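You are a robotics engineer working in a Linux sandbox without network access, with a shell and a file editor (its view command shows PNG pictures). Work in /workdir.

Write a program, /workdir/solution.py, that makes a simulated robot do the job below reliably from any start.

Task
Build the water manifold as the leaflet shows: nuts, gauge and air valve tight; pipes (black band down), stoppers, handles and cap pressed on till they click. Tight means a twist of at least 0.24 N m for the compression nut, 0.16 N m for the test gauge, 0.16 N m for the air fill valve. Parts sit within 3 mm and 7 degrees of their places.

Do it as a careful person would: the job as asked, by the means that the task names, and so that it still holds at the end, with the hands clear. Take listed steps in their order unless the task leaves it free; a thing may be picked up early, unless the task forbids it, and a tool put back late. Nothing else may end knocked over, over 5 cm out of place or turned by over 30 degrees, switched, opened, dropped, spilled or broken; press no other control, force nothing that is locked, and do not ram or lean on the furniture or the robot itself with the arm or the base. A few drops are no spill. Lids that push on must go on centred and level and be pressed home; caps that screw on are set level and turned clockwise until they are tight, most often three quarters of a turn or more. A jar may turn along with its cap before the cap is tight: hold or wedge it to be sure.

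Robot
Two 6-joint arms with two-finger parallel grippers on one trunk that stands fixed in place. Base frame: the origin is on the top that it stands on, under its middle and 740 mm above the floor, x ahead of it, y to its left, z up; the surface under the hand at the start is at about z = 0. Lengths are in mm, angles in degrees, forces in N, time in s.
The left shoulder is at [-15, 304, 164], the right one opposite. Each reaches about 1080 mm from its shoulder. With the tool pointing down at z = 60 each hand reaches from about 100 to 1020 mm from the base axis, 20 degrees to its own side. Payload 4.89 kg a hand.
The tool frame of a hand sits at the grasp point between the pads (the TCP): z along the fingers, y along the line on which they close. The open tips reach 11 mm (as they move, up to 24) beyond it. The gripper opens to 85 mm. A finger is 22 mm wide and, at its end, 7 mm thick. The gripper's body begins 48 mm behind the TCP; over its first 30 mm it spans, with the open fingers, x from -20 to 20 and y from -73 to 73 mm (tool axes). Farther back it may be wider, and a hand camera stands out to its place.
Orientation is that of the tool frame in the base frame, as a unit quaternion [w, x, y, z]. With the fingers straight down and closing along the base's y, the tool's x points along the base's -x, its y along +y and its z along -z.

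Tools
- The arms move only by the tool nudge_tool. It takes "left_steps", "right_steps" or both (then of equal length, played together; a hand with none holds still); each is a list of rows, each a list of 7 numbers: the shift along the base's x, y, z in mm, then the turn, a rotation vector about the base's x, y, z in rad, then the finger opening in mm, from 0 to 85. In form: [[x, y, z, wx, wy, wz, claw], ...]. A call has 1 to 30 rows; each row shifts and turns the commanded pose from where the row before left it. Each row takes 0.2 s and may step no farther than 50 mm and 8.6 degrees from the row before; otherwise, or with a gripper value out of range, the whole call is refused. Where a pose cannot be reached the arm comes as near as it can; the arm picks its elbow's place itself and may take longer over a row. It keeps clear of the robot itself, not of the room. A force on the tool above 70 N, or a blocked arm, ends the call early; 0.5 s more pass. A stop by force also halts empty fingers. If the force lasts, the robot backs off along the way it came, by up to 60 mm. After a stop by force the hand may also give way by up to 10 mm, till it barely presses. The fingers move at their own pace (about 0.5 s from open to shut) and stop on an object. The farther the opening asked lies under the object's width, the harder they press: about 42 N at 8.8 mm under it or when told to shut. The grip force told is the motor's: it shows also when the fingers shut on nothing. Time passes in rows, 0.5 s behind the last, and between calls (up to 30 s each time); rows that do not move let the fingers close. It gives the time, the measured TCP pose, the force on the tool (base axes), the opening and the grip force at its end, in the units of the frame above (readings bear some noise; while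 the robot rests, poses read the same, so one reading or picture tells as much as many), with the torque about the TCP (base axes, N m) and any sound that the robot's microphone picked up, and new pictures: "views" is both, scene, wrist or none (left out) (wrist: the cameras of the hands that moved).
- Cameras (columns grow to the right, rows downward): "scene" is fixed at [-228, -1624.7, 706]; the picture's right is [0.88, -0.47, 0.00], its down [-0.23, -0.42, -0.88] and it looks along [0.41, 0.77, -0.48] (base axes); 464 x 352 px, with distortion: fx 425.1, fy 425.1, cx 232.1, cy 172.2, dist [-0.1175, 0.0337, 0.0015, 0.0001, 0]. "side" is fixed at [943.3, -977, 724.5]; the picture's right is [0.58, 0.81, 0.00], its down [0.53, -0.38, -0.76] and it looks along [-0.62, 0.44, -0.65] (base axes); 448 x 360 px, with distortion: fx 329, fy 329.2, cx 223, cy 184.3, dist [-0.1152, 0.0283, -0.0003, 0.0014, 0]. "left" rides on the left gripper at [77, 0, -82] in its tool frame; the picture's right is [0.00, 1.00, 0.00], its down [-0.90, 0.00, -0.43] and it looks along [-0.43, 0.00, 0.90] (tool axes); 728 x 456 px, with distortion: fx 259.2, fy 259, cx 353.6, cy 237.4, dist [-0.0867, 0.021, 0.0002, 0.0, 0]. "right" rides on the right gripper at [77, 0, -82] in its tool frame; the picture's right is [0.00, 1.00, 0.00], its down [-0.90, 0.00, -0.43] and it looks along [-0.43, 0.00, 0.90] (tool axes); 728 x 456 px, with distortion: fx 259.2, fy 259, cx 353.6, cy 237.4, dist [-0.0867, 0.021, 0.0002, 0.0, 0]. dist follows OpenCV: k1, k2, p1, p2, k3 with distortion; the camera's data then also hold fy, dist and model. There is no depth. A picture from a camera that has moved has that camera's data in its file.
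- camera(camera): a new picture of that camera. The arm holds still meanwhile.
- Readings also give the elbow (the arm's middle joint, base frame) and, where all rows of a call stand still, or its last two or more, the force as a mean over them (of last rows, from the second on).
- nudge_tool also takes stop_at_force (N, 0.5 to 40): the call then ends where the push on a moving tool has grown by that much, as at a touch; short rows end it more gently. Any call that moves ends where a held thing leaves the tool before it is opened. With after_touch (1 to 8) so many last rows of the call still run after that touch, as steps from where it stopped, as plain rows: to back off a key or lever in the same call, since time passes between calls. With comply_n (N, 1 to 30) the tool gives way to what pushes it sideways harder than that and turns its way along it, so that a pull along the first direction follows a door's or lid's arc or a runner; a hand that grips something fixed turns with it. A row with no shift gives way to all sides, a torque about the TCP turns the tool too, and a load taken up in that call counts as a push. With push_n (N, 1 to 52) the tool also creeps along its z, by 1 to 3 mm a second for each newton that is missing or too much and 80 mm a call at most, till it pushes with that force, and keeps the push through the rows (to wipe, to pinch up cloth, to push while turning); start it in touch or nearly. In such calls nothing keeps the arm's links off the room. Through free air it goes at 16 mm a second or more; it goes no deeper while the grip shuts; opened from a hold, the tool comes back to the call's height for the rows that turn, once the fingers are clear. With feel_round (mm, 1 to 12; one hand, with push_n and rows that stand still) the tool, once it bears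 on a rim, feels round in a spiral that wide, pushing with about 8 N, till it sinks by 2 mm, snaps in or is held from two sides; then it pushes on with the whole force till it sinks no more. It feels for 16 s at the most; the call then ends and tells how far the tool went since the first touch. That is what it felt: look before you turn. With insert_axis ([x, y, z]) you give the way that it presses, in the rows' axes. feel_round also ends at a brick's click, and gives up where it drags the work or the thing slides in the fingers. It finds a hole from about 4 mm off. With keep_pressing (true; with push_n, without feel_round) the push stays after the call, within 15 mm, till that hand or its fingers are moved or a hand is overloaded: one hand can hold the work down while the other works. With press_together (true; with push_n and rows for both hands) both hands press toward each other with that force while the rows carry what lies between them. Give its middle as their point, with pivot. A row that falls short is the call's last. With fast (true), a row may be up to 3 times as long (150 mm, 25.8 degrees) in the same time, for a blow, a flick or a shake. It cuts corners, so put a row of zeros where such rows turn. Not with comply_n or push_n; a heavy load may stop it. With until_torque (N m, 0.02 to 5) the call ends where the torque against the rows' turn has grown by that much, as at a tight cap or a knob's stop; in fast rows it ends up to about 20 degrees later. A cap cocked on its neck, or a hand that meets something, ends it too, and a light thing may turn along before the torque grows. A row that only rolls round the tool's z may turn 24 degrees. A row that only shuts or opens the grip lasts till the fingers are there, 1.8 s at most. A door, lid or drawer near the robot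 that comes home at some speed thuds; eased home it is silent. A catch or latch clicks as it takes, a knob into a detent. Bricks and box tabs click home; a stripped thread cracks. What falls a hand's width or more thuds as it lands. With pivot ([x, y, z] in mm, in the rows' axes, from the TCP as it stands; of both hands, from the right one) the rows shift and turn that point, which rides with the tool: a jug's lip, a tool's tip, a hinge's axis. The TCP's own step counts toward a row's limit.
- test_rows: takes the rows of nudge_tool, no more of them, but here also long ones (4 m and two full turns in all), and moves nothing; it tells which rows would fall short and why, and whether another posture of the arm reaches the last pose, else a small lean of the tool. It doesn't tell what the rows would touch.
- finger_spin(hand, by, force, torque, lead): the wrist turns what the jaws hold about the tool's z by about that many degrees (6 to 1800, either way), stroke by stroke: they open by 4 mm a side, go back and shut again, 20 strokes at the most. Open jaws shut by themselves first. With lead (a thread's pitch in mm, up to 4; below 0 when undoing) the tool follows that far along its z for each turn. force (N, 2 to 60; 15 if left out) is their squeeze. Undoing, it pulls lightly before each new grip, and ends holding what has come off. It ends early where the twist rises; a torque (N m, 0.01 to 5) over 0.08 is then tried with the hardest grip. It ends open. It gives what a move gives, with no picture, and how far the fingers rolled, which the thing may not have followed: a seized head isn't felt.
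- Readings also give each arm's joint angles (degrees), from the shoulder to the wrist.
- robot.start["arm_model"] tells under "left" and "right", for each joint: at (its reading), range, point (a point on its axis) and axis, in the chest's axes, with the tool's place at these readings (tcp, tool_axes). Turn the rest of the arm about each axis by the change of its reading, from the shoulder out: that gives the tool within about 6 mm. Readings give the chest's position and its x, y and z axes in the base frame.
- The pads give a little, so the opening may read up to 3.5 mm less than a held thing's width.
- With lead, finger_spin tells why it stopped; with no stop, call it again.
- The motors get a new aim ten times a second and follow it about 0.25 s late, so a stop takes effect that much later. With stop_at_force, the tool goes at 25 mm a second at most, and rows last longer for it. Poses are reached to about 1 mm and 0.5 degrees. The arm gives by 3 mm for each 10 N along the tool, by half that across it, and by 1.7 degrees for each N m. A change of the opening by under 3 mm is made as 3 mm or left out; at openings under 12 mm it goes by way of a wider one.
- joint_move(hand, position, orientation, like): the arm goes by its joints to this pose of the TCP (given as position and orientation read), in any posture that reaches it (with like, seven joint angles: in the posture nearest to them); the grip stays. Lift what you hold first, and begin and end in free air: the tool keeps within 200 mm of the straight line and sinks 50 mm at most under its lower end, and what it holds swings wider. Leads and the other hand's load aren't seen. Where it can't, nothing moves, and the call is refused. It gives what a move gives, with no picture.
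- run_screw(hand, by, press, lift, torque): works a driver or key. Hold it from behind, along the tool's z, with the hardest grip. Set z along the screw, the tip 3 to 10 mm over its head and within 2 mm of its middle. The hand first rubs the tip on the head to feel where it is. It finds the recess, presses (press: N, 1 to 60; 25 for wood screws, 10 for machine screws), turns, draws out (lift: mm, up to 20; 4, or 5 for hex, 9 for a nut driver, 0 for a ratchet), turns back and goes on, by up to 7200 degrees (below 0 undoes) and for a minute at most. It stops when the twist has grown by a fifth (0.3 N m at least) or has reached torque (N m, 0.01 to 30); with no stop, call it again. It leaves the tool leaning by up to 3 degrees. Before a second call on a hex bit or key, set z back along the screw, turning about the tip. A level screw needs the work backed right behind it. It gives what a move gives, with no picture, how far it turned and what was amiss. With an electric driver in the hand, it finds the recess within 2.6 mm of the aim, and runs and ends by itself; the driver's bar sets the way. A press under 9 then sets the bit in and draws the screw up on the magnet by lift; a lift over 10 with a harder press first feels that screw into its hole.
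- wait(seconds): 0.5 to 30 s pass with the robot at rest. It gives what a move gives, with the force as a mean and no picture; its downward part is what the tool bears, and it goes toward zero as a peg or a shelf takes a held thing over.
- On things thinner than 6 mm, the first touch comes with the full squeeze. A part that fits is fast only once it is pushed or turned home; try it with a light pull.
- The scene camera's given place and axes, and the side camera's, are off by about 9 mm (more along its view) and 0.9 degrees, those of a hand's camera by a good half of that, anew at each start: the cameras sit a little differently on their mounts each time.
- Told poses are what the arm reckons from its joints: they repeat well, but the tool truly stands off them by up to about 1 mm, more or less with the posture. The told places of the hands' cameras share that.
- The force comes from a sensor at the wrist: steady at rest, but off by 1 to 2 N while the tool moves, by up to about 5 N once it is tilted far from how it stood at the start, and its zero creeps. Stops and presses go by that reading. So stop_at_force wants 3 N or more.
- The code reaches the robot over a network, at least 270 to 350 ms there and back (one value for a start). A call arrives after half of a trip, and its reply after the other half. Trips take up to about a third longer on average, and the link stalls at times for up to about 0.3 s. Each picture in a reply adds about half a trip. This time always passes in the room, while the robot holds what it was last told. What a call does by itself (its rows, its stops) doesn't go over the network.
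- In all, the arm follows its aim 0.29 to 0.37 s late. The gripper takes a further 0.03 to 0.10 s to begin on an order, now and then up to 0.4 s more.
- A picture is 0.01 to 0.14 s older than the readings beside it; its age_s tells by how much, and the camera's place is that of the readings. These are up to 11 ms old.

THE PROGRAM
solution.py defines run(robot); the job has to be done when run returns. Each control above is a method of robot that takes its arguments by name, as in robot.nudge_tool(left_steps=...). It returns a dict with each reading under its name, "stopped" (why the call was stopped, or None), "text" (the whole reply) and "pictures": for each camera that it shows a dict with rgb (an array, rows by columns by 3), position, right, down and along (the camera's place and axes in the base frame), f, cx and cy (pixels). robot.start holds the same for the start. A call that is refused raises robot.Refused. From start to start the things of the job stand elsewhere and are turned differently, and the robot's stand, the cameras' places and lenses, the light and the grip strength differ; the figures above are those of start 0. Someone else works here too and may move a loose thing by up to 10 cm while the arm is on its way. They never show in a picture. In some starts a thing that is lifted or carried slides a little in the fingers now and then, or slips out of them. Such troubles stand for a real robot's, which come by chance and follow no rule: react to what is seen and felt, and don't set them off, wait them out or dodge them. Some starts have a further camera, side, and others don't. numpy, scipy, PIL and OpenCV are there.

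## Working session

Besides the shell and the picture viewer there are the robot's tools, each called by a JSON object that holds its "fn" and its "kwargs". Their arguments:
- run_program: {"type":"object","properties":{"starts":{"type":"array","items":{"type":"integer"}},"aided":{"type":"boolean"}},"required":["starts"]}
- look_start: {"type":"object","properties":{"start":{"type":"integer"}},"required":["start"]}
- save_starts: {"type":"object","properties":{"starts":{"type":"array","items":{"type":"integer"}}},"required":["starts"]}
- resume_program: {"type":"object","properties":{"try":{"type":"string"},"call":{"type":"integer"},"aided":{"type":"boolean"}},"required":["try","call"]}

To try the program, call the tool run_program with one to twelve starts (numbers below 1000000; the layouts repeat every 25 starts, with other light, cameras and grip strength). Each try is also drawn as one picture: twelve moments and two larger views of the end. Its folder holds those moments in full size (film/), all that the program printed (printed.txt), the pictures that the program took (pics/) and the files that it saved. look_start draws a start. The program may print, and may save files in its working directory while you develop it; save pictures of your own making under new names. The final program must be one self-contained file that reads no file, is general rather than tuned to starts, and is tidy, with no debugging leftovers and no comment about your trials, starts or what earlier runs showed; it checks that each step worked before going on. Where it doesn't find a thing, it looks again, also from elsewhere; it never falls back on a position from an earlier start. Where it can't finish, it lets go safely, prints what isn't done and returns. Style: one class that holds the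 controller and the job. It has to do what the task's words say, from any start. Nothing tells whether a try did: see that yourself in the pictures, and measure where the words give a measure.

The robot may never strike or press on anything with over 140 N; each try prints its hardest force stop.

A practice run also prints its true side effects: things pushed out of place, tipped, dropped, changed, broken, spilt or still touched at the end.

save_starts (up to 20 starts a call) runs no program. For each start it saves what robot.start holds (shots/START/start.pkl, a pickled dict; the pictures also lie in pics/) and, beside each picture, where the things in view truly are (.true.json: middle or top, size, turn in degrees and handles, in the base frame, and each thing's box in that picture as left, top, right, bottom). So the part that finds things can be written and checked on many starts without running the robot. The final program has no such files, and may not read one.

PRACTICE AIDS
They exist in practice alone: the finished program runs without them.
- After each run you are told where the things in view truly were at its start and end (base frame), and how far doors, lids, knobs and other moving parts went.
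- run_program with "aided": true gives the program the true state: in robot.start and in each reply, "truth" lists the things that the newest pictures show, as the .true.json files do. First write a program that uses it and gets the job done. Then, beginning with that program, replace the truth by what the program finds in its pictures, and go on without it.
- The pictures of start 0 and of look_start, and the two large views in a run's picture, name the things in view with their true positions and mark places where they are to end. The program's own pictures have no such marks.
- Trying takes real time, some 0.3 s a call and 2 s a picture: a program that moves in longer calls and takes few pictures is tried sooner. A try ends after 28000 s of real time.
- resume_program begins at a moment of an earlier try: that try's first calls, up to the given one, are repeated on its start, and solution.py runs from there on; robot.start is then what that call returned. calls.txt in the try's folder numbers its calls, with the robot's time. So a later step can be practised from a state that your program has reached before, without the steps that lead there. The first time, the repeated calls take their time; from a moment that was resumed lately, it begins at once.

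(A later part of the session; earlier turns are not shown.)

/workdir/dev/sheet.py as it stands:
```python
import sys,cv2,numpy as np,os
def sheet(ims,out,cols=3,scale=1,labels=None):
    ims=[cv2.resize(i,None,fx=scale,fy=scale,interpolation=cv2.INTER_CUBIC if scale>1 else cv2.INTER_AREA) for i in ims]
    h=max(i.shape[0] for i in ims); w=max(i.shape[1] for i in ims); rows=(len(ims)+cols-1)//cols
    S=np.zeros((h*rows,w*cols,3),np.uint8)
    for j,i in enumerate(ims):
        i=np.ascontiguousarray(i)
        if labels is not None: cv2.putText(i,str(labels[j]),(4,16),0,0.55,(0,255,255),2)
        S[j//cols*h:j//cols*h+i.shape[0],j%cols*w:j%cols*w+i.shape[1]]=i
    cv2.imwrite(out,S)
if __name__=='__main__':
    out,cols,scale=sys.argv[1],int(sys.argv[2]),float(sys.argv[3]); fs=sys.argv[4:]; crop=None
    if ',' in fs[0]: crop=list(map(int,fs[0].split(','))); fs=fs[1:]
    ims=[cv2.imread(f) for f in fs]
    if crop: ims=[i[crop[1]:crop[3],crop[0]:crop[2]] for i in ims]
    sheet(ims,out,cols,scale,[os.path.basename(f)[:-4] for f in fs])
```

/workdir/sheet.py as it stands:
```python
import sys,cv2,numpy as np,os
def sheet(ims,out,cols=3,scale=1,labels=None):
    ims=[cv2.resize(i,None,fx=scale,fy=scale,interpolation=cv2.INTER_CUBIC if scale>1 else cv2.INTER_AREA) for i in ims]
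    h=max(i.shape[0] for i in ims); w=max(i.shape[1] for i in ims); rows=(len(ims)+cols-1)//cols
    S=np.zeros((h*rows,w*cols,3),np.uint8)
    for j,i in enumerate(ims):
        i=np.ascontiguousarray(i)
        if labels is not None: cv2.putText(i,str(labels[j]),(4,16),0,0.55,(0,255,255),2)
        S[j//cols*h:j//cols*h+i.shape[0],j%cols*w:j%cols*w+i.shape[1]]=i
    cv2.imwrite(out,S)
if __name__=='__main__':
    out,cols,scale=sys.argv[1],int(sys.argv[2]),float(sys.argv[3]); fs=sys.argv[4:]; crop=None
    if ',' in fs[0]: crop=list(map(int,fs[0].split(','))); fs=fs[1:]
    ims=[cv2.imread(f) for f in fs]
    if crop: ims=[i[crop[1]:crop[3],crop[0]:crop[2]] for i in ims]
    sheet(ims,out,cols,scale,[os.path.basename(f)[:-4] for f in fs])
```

View /workdir/tmp/a.png

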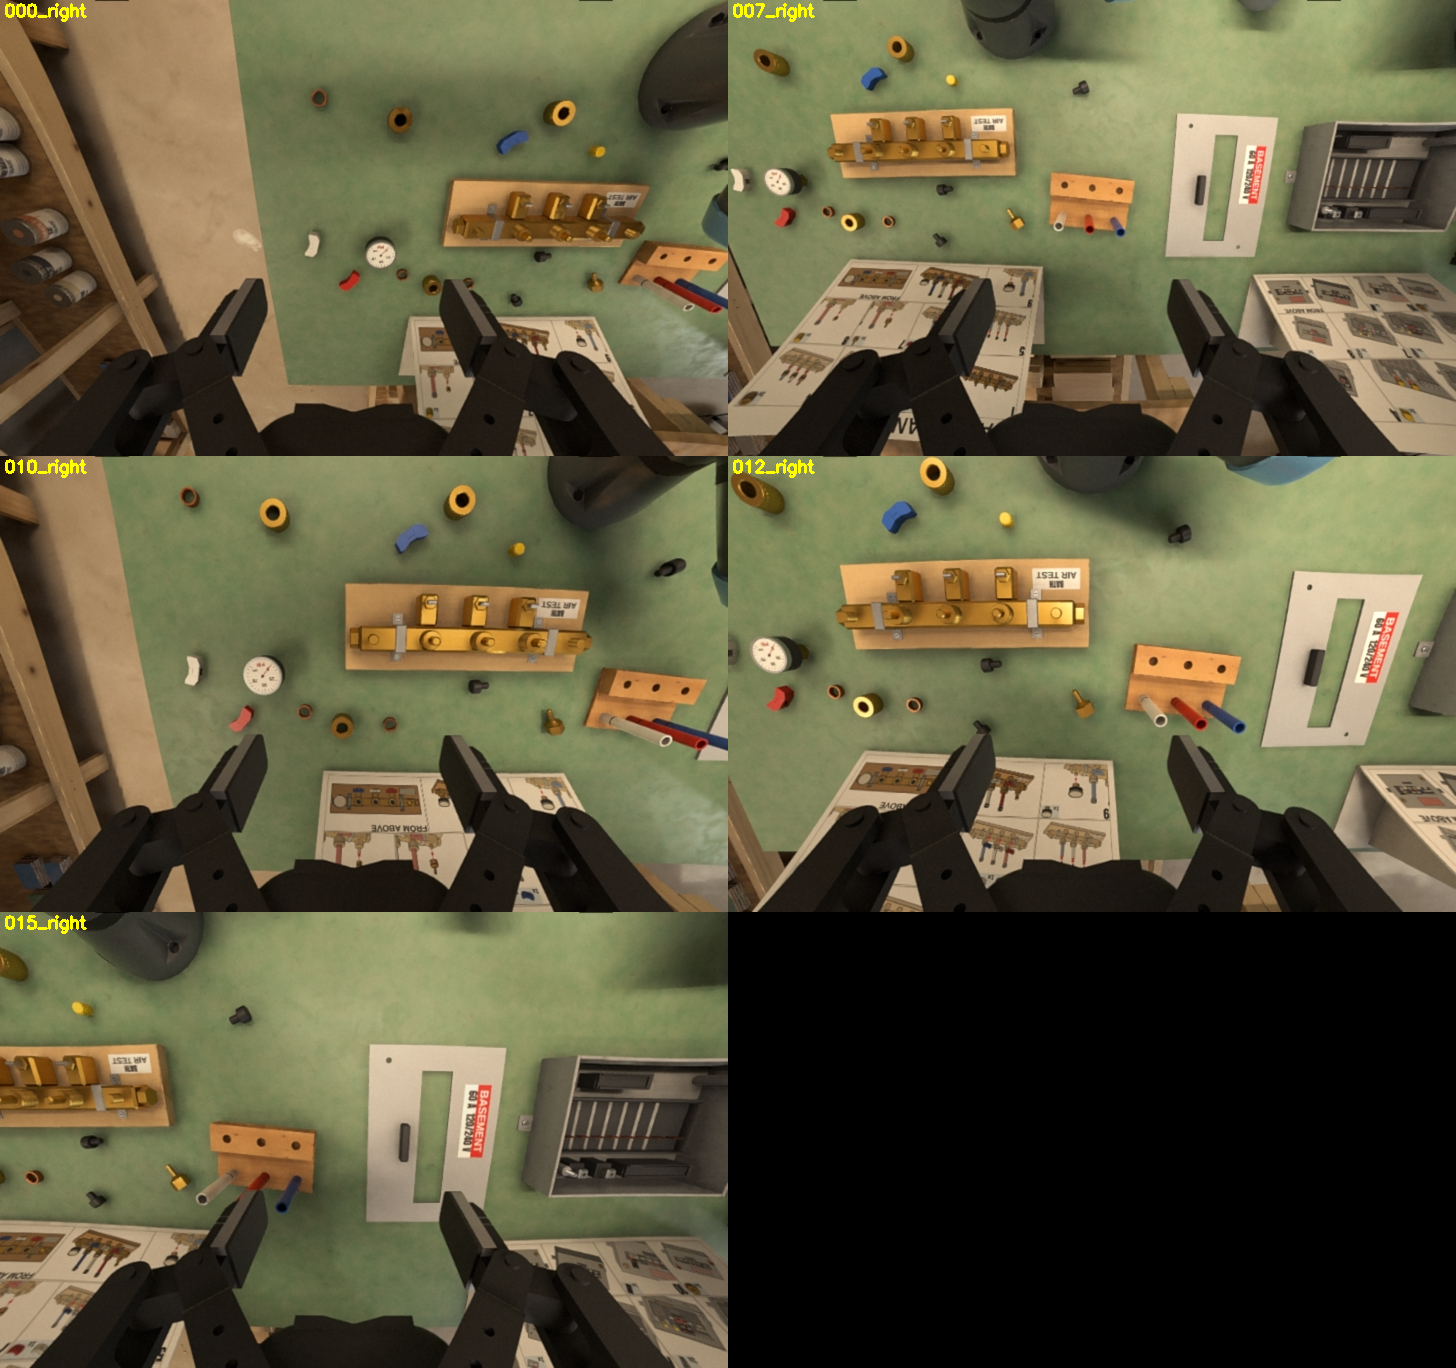

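```bash
cd /workdir; python3 sheet.py tmp/b.png 2 1 runs/007_start101/pics/012_right.png runs/007_start101/pics/017_right.png runs/007_start101/pics/000_scene.png runs/007_start51/film.png | tail -1; ls runs/007_start51/pics; cat runs/007_start101/printed.txt | cut -c1-300 | head -20; cat runs/007_start101/calls.txt | head -20
```

```text
000_left.json
000_left.png
000_right.json
000_right.png
000_scene.json
000_scene.png
000_side.json
000_side.png
005_right.json
005_right.png
007_right.json
007_right.png
010_right.json
010_right.png
012_right.json
012_right.png
018_right.json
018_right.png
027_right.json
027_right.png
030_right.json
030_right.png
033_right.json
033_right.png
036_right.json
036_right.png
1 2.1 s nudge_tool
2 3.9 s nudge_tool
3 6.0 s nudge_tool
4 6.3 s camera
5 8.1 s nudge_tool
6 8.5 s camera
7 11.9 s nudge_tool
8 12.2 s camera
9 15.3 s nudge_tool
10 15.6 s camera
11 17.6 s nudge_tool
12 20.1 s nudge_tool
13 21.7 s nudge_tool
14 22.1 s camera
15 23.7 s nudge_tool
16 25.3 s nudge_tool
17 25.6 s camera
18 27.8 s nudge_tool
19 29.1 s nudge_tool
20 32.9 s nudge_tool
```

View /workdir/tmp/b.png

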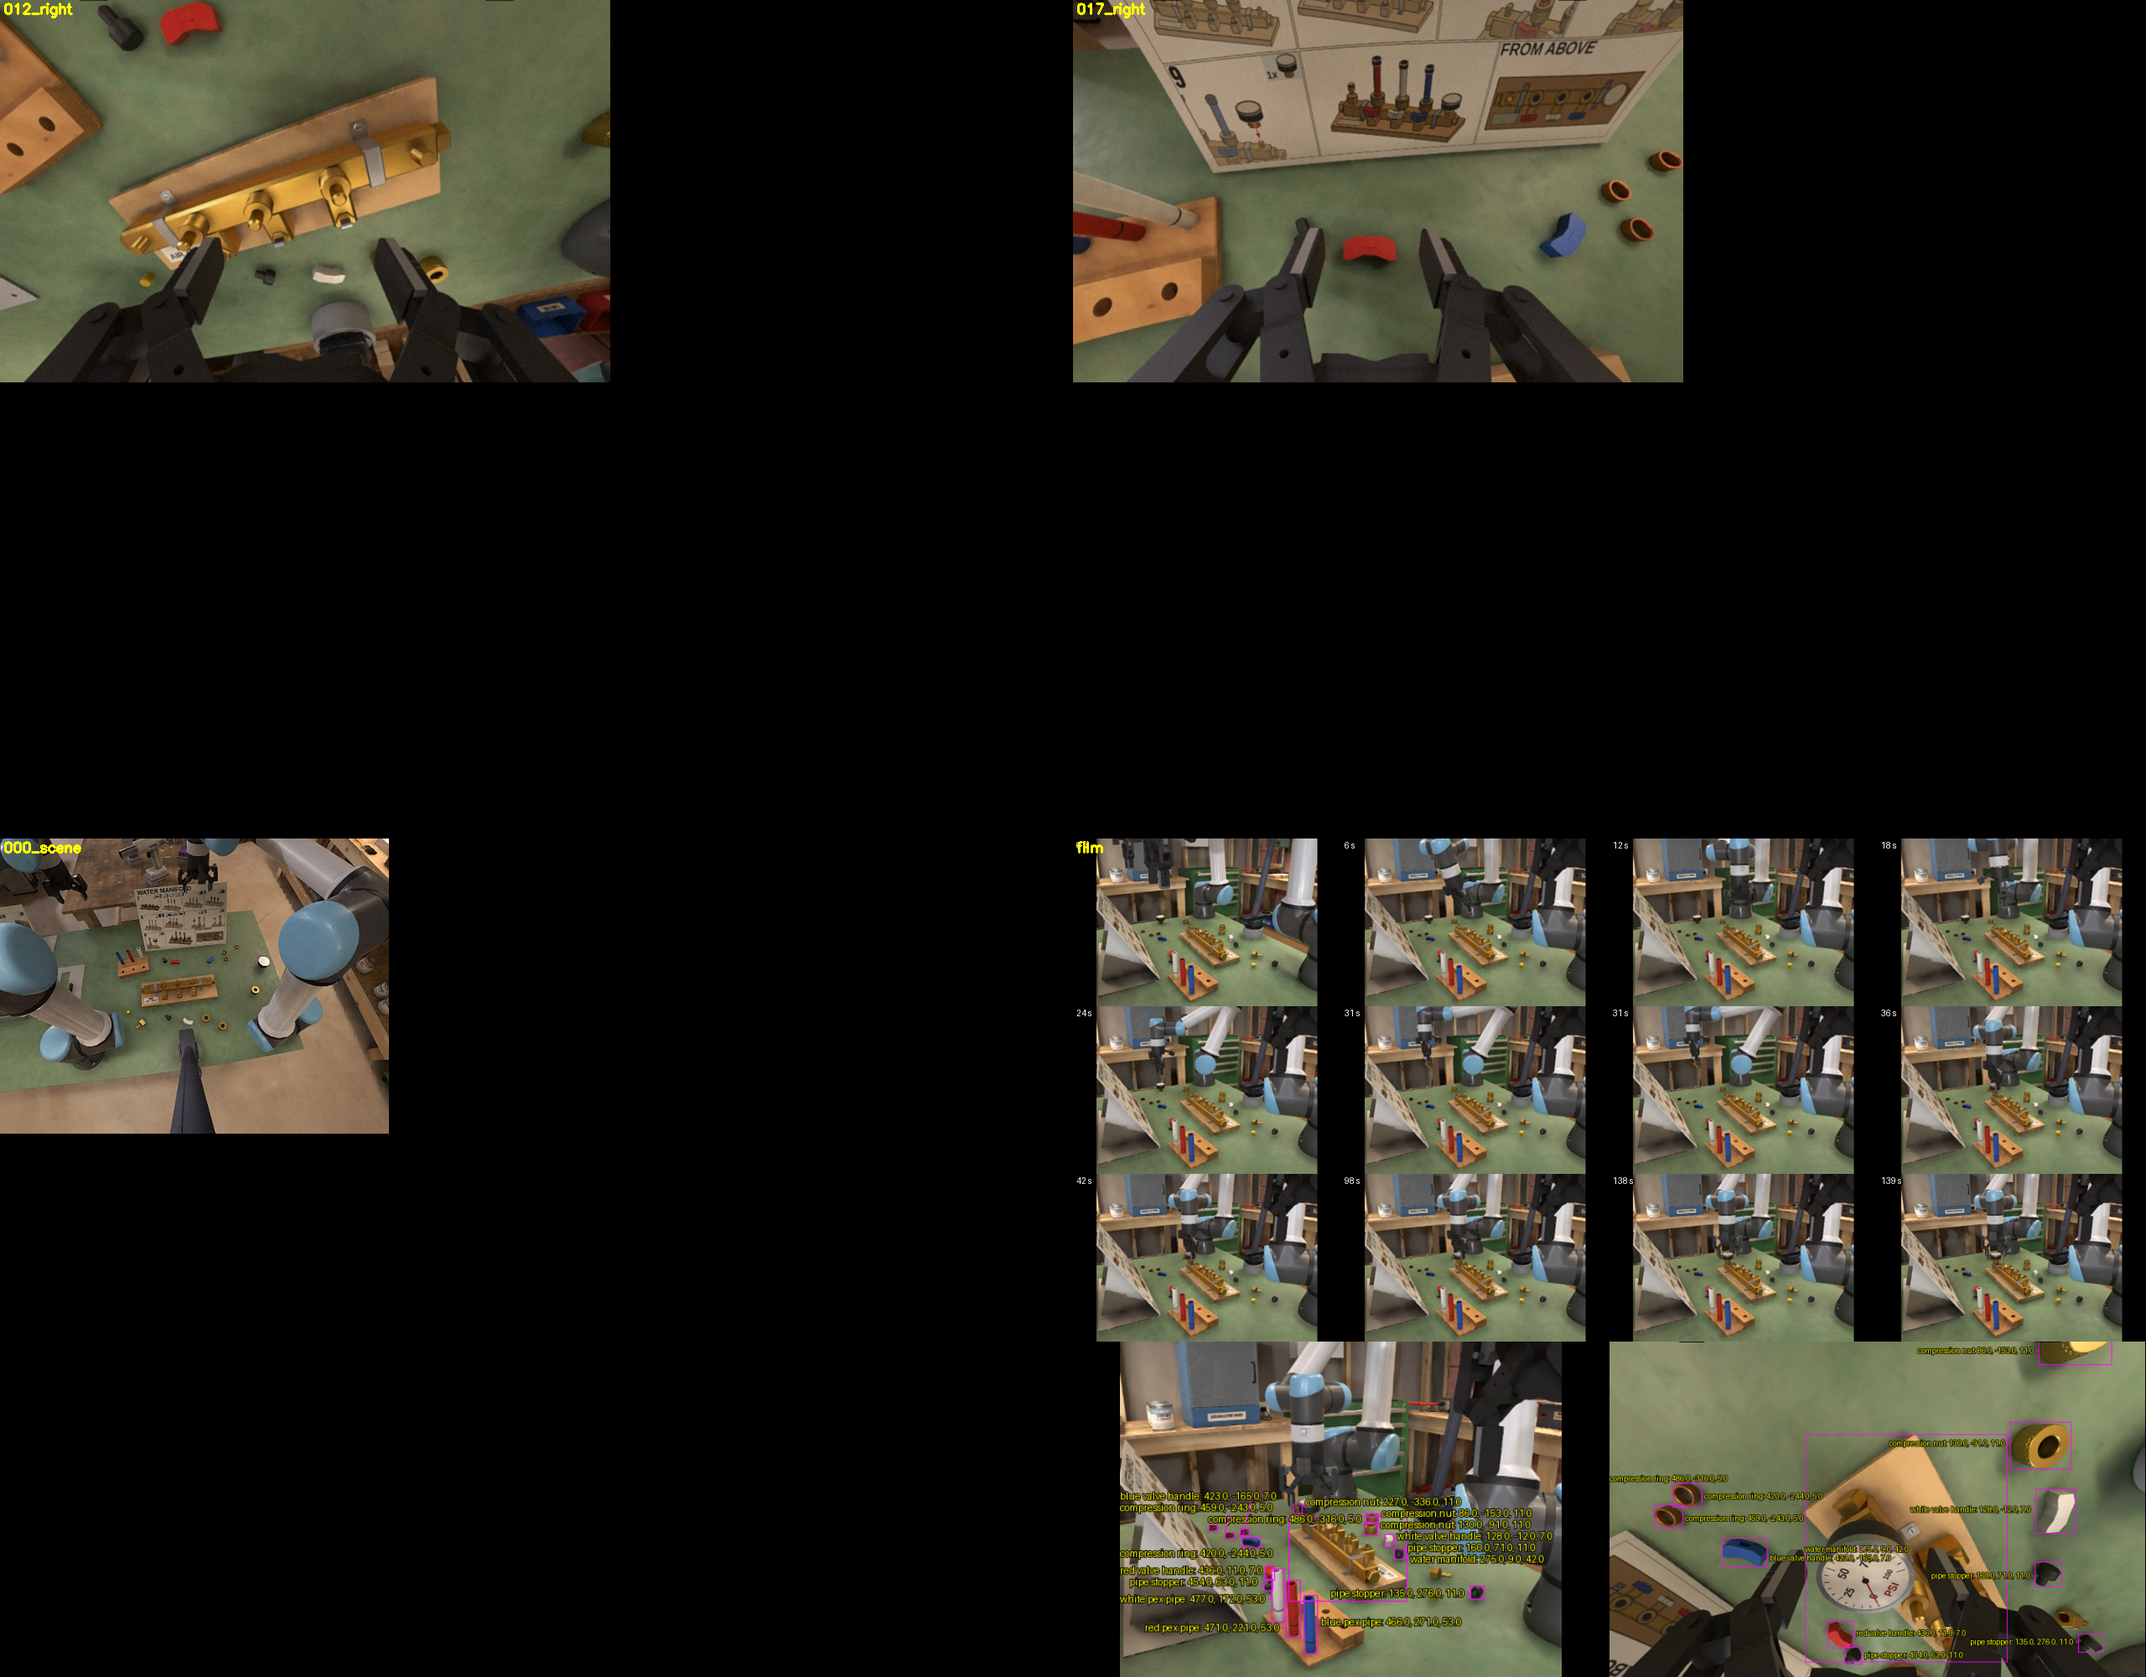

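```bash
cd /workdir; python3 sheet.py tmp/b.png 2 1 runs/007_start101/pics/021_right.png runs/007_start101/loc14_handle.png | tail -1; ls runs/007_start101/film; python3 sheet.py tmp/c.png 2 1 runs/007_start101/film/*0[2-5]*.* | tail -1
```

```text
00_0s.png
01_6s.png
02_18s.png
03_24s.png
04_29s.png
05_35s.png
06_46s.png
07_51s.png
08_58s.png
09_80s.png
10_91s.png
11_91s.png
```

View /workdir/tmp/b.png

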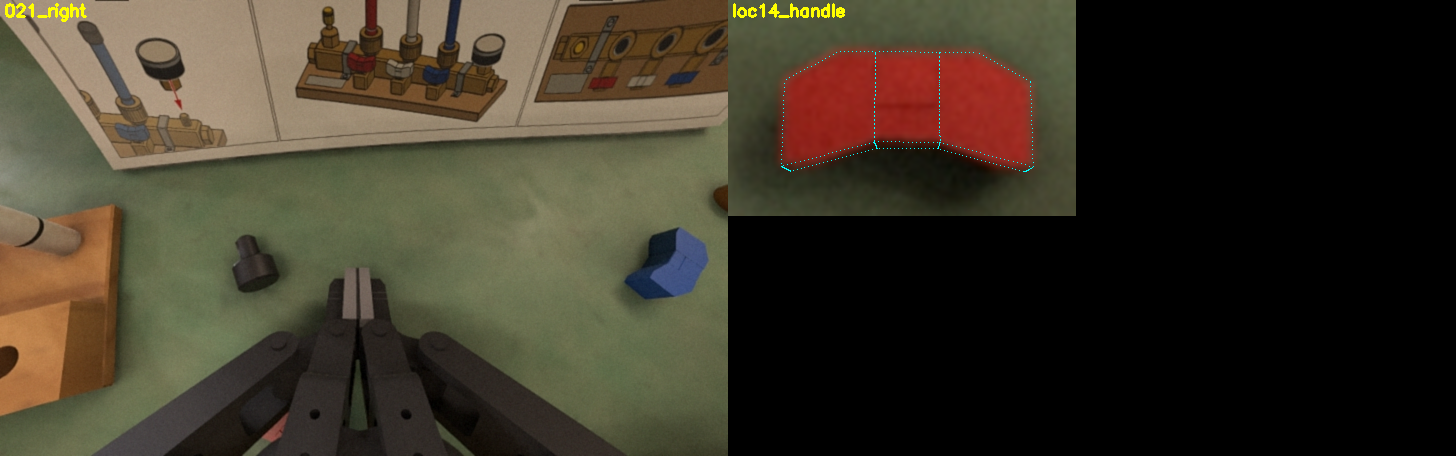

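```bash
cd /workdir; ls shots/0 shots/0/pics; python3 - <<'E'
import json,glob,numpy as np,pickle
for s in range(25):
    T={}
    for f in glob.glob(f'shots/{s}/pics/*.true.json'):
        d=json.load(open(f)); d=d if isinstance(d,list) else d.get('things',d)
        for t in d: T[(t['name'],tuple(t['centre']))]=t
    T=list(T.values()); pickle.dump(T,open(f'tmp/truth{s}.pkl','wb'))
    m=[t for t in T if 'manifold' in t['name']]
    out=[]
    for t in T:
        c=np.array(t['centre'][:2]); r=np.linalg.norm(c-[60,-420]); l=np.linalg.norm(c-[60,420])
        if min(r,l)<260: out.append(f"{t['name'].split()[-1]}({c[0]:.0f},{c[1]:.0f}) r{r:.0f} l{l:.0f}")
    st=pickle.load(open(f'shots/{s}/start.pkl','rb'))
    print(s,len(T),m[0]['centre'][:2] if m else None,m[0]['yaw'] if m else None,st['arm_model']['right']['point'][0],st['chest position'],'|',' '.join(out))
E
```

```text
shots/0:
pics
start.pkl

shots/0/pics:
000_left.json
000_left.png
000_left.true.json
000_right.json
000_right.png
000_right.true.json
000_scene.json
000_scene.png
000_scene.true.json
000_side.json
000_side.png
000_side.true.json
0 16 [277.0, -590.0] -90.0 [60.0, -420.0, 0.0] [0.1, 0.1, 164.0] | stopper(187,-303) r173 l734 nut(117,-614) r202 l1036
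1 16 [278.0, 10.0] -90.0 [60.0, -420.0, 0.0] [0.0, 0.0, 164.1] | stopper(136,276) r700 l163 nut(227,-336) r187 l774
2 16 [260.0, -127.0] -103.0 [60.0, -420.0, 0.0] [0.0, -0.1, 164.1] | ring(224,-346) r180 l783 nut(54,-271) r149 l691 handle(227,-481) r178 l916 stopper(177,259) r689 l199
3 16 [220.0, -154.0] -92.0 [60.0, -420.0, 0.0] [0.0, 0.1, 164.1] | ring(173,-565) r184 l991 ring(262,-372) r208 l817 stopper(168,261) r690 l192 handle(231,-523) r200 l958 stopper(94,-170) r252 l591 handle(258,-426) r198 l869
4 16 [304.0, -491.0] -98.0 [60.0, -420.0, 0.0] [0.0, 0.1, 164.1] | manifold(304,-491) r254 l943 ring(192,-627) r246 l1055 nut(149,-527) r139 l951 stopper(179,-366) r131 l795 handle(112,-616) r203 l1037
5 16 [181.0, -186.0] -171.0 [60.0, -420.0, 0.0] [0.0, 0.1, 164.0] | ring(261,-456) r204 l899 handle(235,-522) r203 l958 nut(178,-536) r165 l963 handle(134,-331) r116 l755
6 16 [284.0, -6.0] -89.0 [60.0, -420.0, 0.0] [-0.0, -0.1, 164.0] | ring(142,-303) r143 l728 stopper(217,387) r822 l160 handle(301,-341) r254 l798
7 16 [192.0, -198.0] -177.0 [60.0, -420.0, 0.0] [-0.1, -0.2, 164.1] | manifold(192,-198) r258 l632 ring(267,-481) r216 l924 ring(184,-372) r133 l802 ring(218,-543) r200 l976 nut(241,-600) r255 l1036 handle(246,-432) r186 l872
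8 16 [198.0, -184.0] -176.0 [60.0, -420.0, 0.0] [-0.1, 0.0, 164.0] | ring(248,-511) r209 l950 handle(169,-290) r170 l718 handle(193,-377) r140 l808 nut(161,-503) r131 l929
9 16 [205.0, -94.0] 110.0 [60.0, -420.0, 0.0] [-0.1, -0.1, 163.9] | nut(253,-309) r223 l754 stopper(207,299) r734 l190 handle(274,-370) r220 l818 nut(199,-320) r171 l753 handle(68,-256) r164 l676
10 16 [285.0, -86.0] -92.0 [60.0, -420.0, 0.0] [-0.0, -0.2, 164.0] | ring(194,-493) r153 l923 stopper(240,271) r714 l234 nut(261,-461) r205 l904
11 16 [276.0, -88.0] -95.0 [60.0, -420.0, 0.0] [0.0, -0.1, 163.9] | nut(240,-424) r180 l863 nut(256,-366) r203 l810 stopper(169,275) r703 l181
12 16 [227.0, -140.0] -90.0 [60.0, -420.0, 0.0] [-0.0, -0.2, 163.9] | ring(249,-479) r198 l919 nut(190,-470) r139 l899 nut(285,-380) r229 l831 handle(165,-373) r115 l800
13 16 [230.0, -33.0] -84.0 [60.0, -420.0, 0.0] [0.1, -0.1, 164.1] | ring(121,-264) r168 l687 ring(270,-465) r215 l910 ring(164,-400) r106 l827 nut(251,-348) r204 l791 stopper(287,360) r812 l235 pipe(269,293) r743 l245 nut(174,-303) r163 l732
14 16 [321.0, -81.0] -87.0 [60.0, -420.0, 0.0] [-0.1, -0.2, 163.9] | ring(159,-235) r210 l662 ring(136,-290) r151 l714 handle(274,-505) r230 l949 nut(281,-414) r221 l863
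15 16 [181.0, -208.0] -8.0 [60.0, -420.0, 0.0] [-0.1, 0.1, 164.1] | manifold(181,-208) r244 l640 nut(220,-440) r161 l875 handle(223,-538) r201 l972 handle(154,-545) r156 l970 nut(281,-406) r221 l855 handle(296,-519) r256 l968
16 16 [237.0, -1.0] -66.0 [60.0, -420.0, 0.0] [0.1, -0.0, 163.9] | ring(176,-222) r229 l652 ring(224,-286) r212 l725 nut(170,-305) r159 l733 nut(223,-412) r163 l848 stopper(153,206) r633 l233
17 16 [277.0, -90.0] -90.0 [60.0, -420.0, 0.0] [0.1, 0.2, 163.8] | ring(295,-334) r250 l790 stopper(224,338) r776 l183 handle(116,-275) r155 l697 nut(208,-419) r148 l852 handle(223,-503) r183 l937
18 16 [162.0, -125.0] -178.0 [60.0, -420.0, 0.0] [-0.1, 0.0, 164.1] | ring(216,-231) r245 l669 nut(106,-288) r140 l709 nut(174,-513) r147 l940
19 16 [274.0, -39.0] -90.0 [60.0, -420.0, 0.0] [-0.2, 0.2, 164.0] | stopper(306,423) r878 l246 handle(204,-251) r222 l686 nut(109,-267) r161 l689 stopper(134,178) r603 l253 nut(115,-194) r233 l616
20 16 [278.0, -90.0] -90.0 [60.0, -420.0, 0.0] [-0.0, 0.1, 163.9] | ring(121,-268) r164 l691 ring(233,-479) r183 l915 ring(136,-190) r242 l615 nut(182,-287) r180 l717
21 16 [253.0, -34.0] -2.0 [60.0, -420.0, 0.0] [0.1, 0.1, 163.9] | ring(310,-482) r258 l936 nut(192,-347) r151 l778 stopper(144,197) r623 l238 handle(177,-218) r233 l649
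22 16 [278.0, 22.0] 1.0 [60.0, -420.0, 0.0] [0.1, -0.0, 164.0] | nut(86,-177) r244 l598 handle(296,-426) r236 l878 stopper(220,300) r738 l200
23 16 [278.0, -90.0] -90.0 [60.0, -420.0, 0.0] [-0.0, -0.0, 164.0] | ring(269,-512) r228 l955 handle(156,-324) r136 l750
24 16 [282.0, 29.0] -90.0 [60.0, -420.0, 0.0] [0.0, 0.1, 164.0] | nut(79,-300) r121 l720 nut(132,-209) r223 l633 pipe(310,367) r826 l256
```

```bash
cd /workdir; cat > dev/kin.py <<'E'
import numpy as np
from scipy.spatial.transform import Rotation as Rot
UP=np.array([0,0,1.])
def pose(p,R=None):
    M=np.eye(4); M[:3,3]=p
    if R is not None: M[:3,:3]=R
    return M
def arm_model(start,hand):
    m=start['arm_model'][hand]; P=np.array(m['point'])+start['chest position']; A=np.array(m['axis'])
    side=np.sign(-P[0,1]); lat=A[1]*side
    perp=lambda d: np.linalg.norm(d-lat*(d@lat))
    return dict(base=P[0],side=side,upper=perp(P[3]-P[1]),fore=perp(P[4]-P[3]),offset=(P[5]-P[0])@lat,
        wrist=(P[6]-P[5])@A[5]*-side,hand=(np.array(m['tcp'])+start['chest position']-P[5])@np.array(m['tool_axes'])[2])
LOW=np.radians([-165,-90,12,-60,15,-168]); HIGH=np.radians([165,107,160,200,165,168])
def ik(a,T):
    S=np.array([1,a['side'],1]); z=T[:3,2]*S; x=T[:3,0]*S; W=(T[:3,3]-a['base'])*S-a['hand']*z
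    r=np.hypot(*W[:2])
    if r<=a['offset']: return None
    pan=np.arctan2(W[1],W[0])-np.arcsin(a['offset']/r); rad=np.array([np.cos(pan),np.sin(pan),0]); lat=np.cross(UP,rad)
    link=np.cross(z,lat); link/=np.linalg.norm(link); E=W-a['wrist']*link; u,v=E@rad,E[2]
    c=(u*u+v*v-a['upper']**2-a['fore']**2)/(2*a['upper']*a['fore'])
    if abs(c)>1: return None
    el=np.arccos(c); lift=np.arctan2(u,v)-np.arctan2(a['fore']*np.sin(el),a['upper']+a['fore']*c)
    return np.array([pan,lift,el,lift+el+np.arctan2(link[2],link@rad),np.arccos(z@lat),np.arctan2(np.cross(-link,x)@z,-link@x)])
def fk(a,q):
    rad=np.array([np.cos(q[0]),np.sin(q[0]),0]); lat=np.cross(UP,rad); way=lambda t: rad*np.sin(t)+UP*np.cos(t)
    link=way(q[1]+q[2]-q[3]+np.pi/2); z=lat*np.cos(q[4])+np.cross(lat,link)*np.sin(q[4]); x=-link*np.cos(q[5])-np.cross(z,link)*np.sin(q[5])
    E=a['upper']*way(q[1]); F=E+a['fore']*way(q[1]+q[2]); W=F+lat*a['offset']+link*a['wrist']
    S=np.array([1,a['side'],1]); x=x*S; z=z*S
    return pose(a['base']+W*S+a['hand']*z,np.array([x,np.cross(z,x),z]).T)
if __name__=='__main__':
    import pickle
    for n in (0,1,5):
        s=pickle.load(open(f'/workdir/shots/{n}/start.pkl','rb'))
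        for h in('left','right'):
            a=arm_model(s,h); o=s[h+'_orientation']; T=pose(s[h+'_position'],Rot.from_quat([*o[1:],o[0]]).as_matrix()); q=ik(a,T)
            print({k:np.round(v,1) for k,v in a.items()},np.round(np.degrees(q),1),s[h+'_joint angles'],abs(fk(a,q)-T).max())
    for sh in pickle.load(open('/workdir/runs/006_start1/shots.pkl','rb'))[-12:]:
        s2=sh[2]
        for h in('left','right'):
            a=arm_model(s,h); o=s2[h+'_orientation']; T=pose(s2[h+'_position'],Rot.from_quat([*o[1:],o[0]]).as_matrix()); q=ik(a,T)
            print(h,np.round(np.degrees(q),1),s2[h+'_joint angles'],abs(fk(a,q)-T).max())
E
python3 dev/kin.py
```

```text
{'base': array([ 60.1, 420.1, 164. ]), 'side': np.float64(-1.0), 'upper': np.float64(425.1), 'fore': np.float64(392.0), 'offset': np.float64(134.0), 'wrist': np.float64(100.0), 'hand': np.float64(242.0)} [32.9 12.8 86.4 99.2 90.  32.9] [32.9, 12.7, 0.0, 86.4, 99.2, 90.0, 32.9] 1.1368683772161603e-13
{'base': array([  60.1, -419.9,  164. ]), 'side': np.float64(1.0), 'upper': np.float64(425.1), 'fore': np.float64(392.1), 'offset': np.float64(134.0), 'wrist': np.float64(100.0), 'hand': np.float64(242.0)} [-88.5   1.1  92.1  93.4  90.  -88.5] [-88.5, 1.2, 0.0, 92.1, 93.3, 90.0, -88.4] 1.1102230246251565e-16
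{'base': array([ 60. , 420. , 164.1]), 'side': np.float64(-1.0), 'upper': np.float64(425.0), 'fore': np.float64(392.0), 'offset': np.float64(134.0), 'wrist': np.float64(100.1), 'hand': np.float64(242.1)} [-13.3   7.5  91.   98.6  90.  -13.2] [-13.3, 7.5, 0.0, 90.9, 98.5, 90.0, -13.2] 1.1102230246251565e-16
{'base': array([  60. , -420. ,  164.1]), 'side': np.float64(1.0), 'upper': np.float64(425.0), 'fore': np.float64(392.0), 'offset': np.float64(134.0), 'wrist': np.float64(100.0), 'hand': np.float64(242.0)} [15.8  6.9 91.5 98.4 90.  15.8] [15.8, 6.9, 0.0, 91.4, 98.4, 90.0, 15.9] 5.684341886080802e-14
{'base': array([ 60. , 420.1, 164. ]), 'side': np.float64(-1.0), 'upper': np.float64(425.0), 'fore': np.float64(391.9), 'offset': np.float64(134.0), 'wrist': np.float64(100.1), 'hand': np.float64(242.1)} [31.6 10.8 85.8 96.6 90.  31.6] [31.6, 10.8, 0.0, 85.8, 96.7, 90.0, 31.6] 6.572520305780927e-14
{'base': array([  60. , -419.9,  164. ]), 'side': np.float64(1.0), 'upper': np.float64(425.0), 'fore': np.float64(392.0), 'offset': np.float64(134.0), 'wrist': np.float64(100.1), 'hand': np.float64(242.0)} [-81.5   2.5  92.2  94.6  90.  -81.5] [-81.5, 2.5, 0.0, 92.1, 94.6, 90.0, -81.5] 1.1368683772161603e-13
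left [ 33.   -3.8 101.7  89.2  84.7  32.7] [32.9, -3.9, 0.0, 101.8, 89.2, 84.7, 32.6] 1.1368683772161603e-13
right [-22.  -17.8 102.6  75.3  93.8 -21.7] [-22.0, -17.9, 0.0, 102.7, 75.4, 93.8, -21.7] 5.684341886080802e-14
left [ -7.6 -22.2 115.4  83.1  91.2  -7.3] [-7.6, -22.3, 0.0, 115.5, 83.1, 91.2, -7.4] 1.1368683772161603e-13
right [-22.1 -17.8 102.6  75.3  93.7 -21.8] [-22.0, -17.9, 0.0, 102.7, 75.4, 93.7, -21.7] 1.1368683772161603e-13
left [  -7.9  -25.2  124.    87.6   35.6 -103.6] [-7.9, -25.2, 0.0, 124.0, 87.7, 35.7, -103.4] 1.1368683772161603e-13
right [ 34.1  -0.4 104.6 104.3  89.9  34.1] [34.1, -0.4, 0.0, 104.6, 104.3, 89.9, 34.1] 1.1368683772161603e-13
left [  -7.9  -25.2  124.    87.5   35.6 -103.7] [-7.9, -25.2, 0.0, 124.0, 87.6, 35.7, -103.5] 5.684341886080802e-14
right [ 34.2  -0.2 104.6 104.5  89.9  34.2] [34.2, -0.2, 0.0, 104.6, 104.5, 89.9, 34.2] 1.4210854715202004e-13
left [  -7.9  -25.2  124.    87.5   35.6 -103.7] [-7.9, -25.2, 0.0, 124.0, 87.6, 35.7, -103.5] 5.684341886080802e-14
right [ 3.440e+01 -1.000e-01  1.044e+02  1.042e+02  9.020e+01 -1.050e+01] [34.4, -0.1, 0.0, 104.4, 104.2, 90.2, -10.5] 8.526512829121202e-14
left [  -7.9  -25.2  124.    87.5   35.6 -103.7] [-7.9, -25.2, 0.0, 124.0, 87.6, 35.7, -103.5] 5.684341886080802e-14
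right [ 34.3  -0.3 104.6 104.3  90.1 -55.5] [34.3, -0.3, 0.0, 104.6, 104.3, 90.2, -55.5] 1.1368683772161603e-13
left [  -7.9  -25.2  124.    87.5   35.6 -103.7] [-7.9, -25.2, 0.0, 124.0, 87.6, 35.7, -103.5] 5.684341886080802e-14
right [ 34.3  -0.2 104.6 104.3  90.1 -55.8] [34.4, -0.2, 0.0, 104.5, 104.3, 90.2, -55.8] 5.684341886080802e-14
left [  -7.9  -25.2  124.    87.5   35.6 -103.7] [-7.9, -25.2, 0.0, 124.0, 87.7, 35.7, -103.5] 5.684341886080802e-14
right [ 34.   -0.3 104.6 104.5  89.6 -56.2] [34.0, -0.2, 0.0, 104.6, 104.4, 89.6, -56.1] 1.1368683772161603e-13
left [  -7.9  -25.2  124.    87.5   35.6 -103.7] [-7.9, -25.2, 0.0, 124.0, 87.6, 35.7, -103.5] 5.684341886080802e-14
right [ 3.440e+01 -1.000e-01  1.045e+02  1.044e+02  9.010e+01 -5.550e+01] [34.4, -0.1, 0.0, 104.4, 104.3, 90.1, -55.4] 7.815970093361102e-14
left [  -7.9  -25.2  124.    87.5   35.6 -103.7] [-7.9, -25.2, 0.0, 124.0, 87.6, 35.7, -103.5] 5.684341886080802e-14
right [  34.3   -0.2  104.6  104.4   90.1 -100.6] [34.3, -0.2, 0.0, 104.6, 104.4, 90.1, -100.7] 5.684341886080802e-14
left [  -7.9  -25.2  124.    87.5   35.6 -103.7] [-7.9, -25.2, 0.0, 124.0, 87.6, 35.7, -103.5] 5.684341886080802e-14
right [ 34.3  -0.3 104.8 104.7  90.1  79. ] [34.4, -0.3, 0.0, 104.7, 104.7, 90.2, 79.1] 1.4210854715202004e-13
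left [  -7.9  -25.2  124.    87.5   35.6 -103.7] [-7.9, -25.2, 0.0, 124.0, 87.6, 35.7, -103.5] 5.684341886080802e-14
right [ 34.2  -0.2 104.3 104.   89.9 124.6] [34.3, -0.2, 0.0, 104.4, 104.1, 90.0, 124.6] 1.6342482922482304e-13
```

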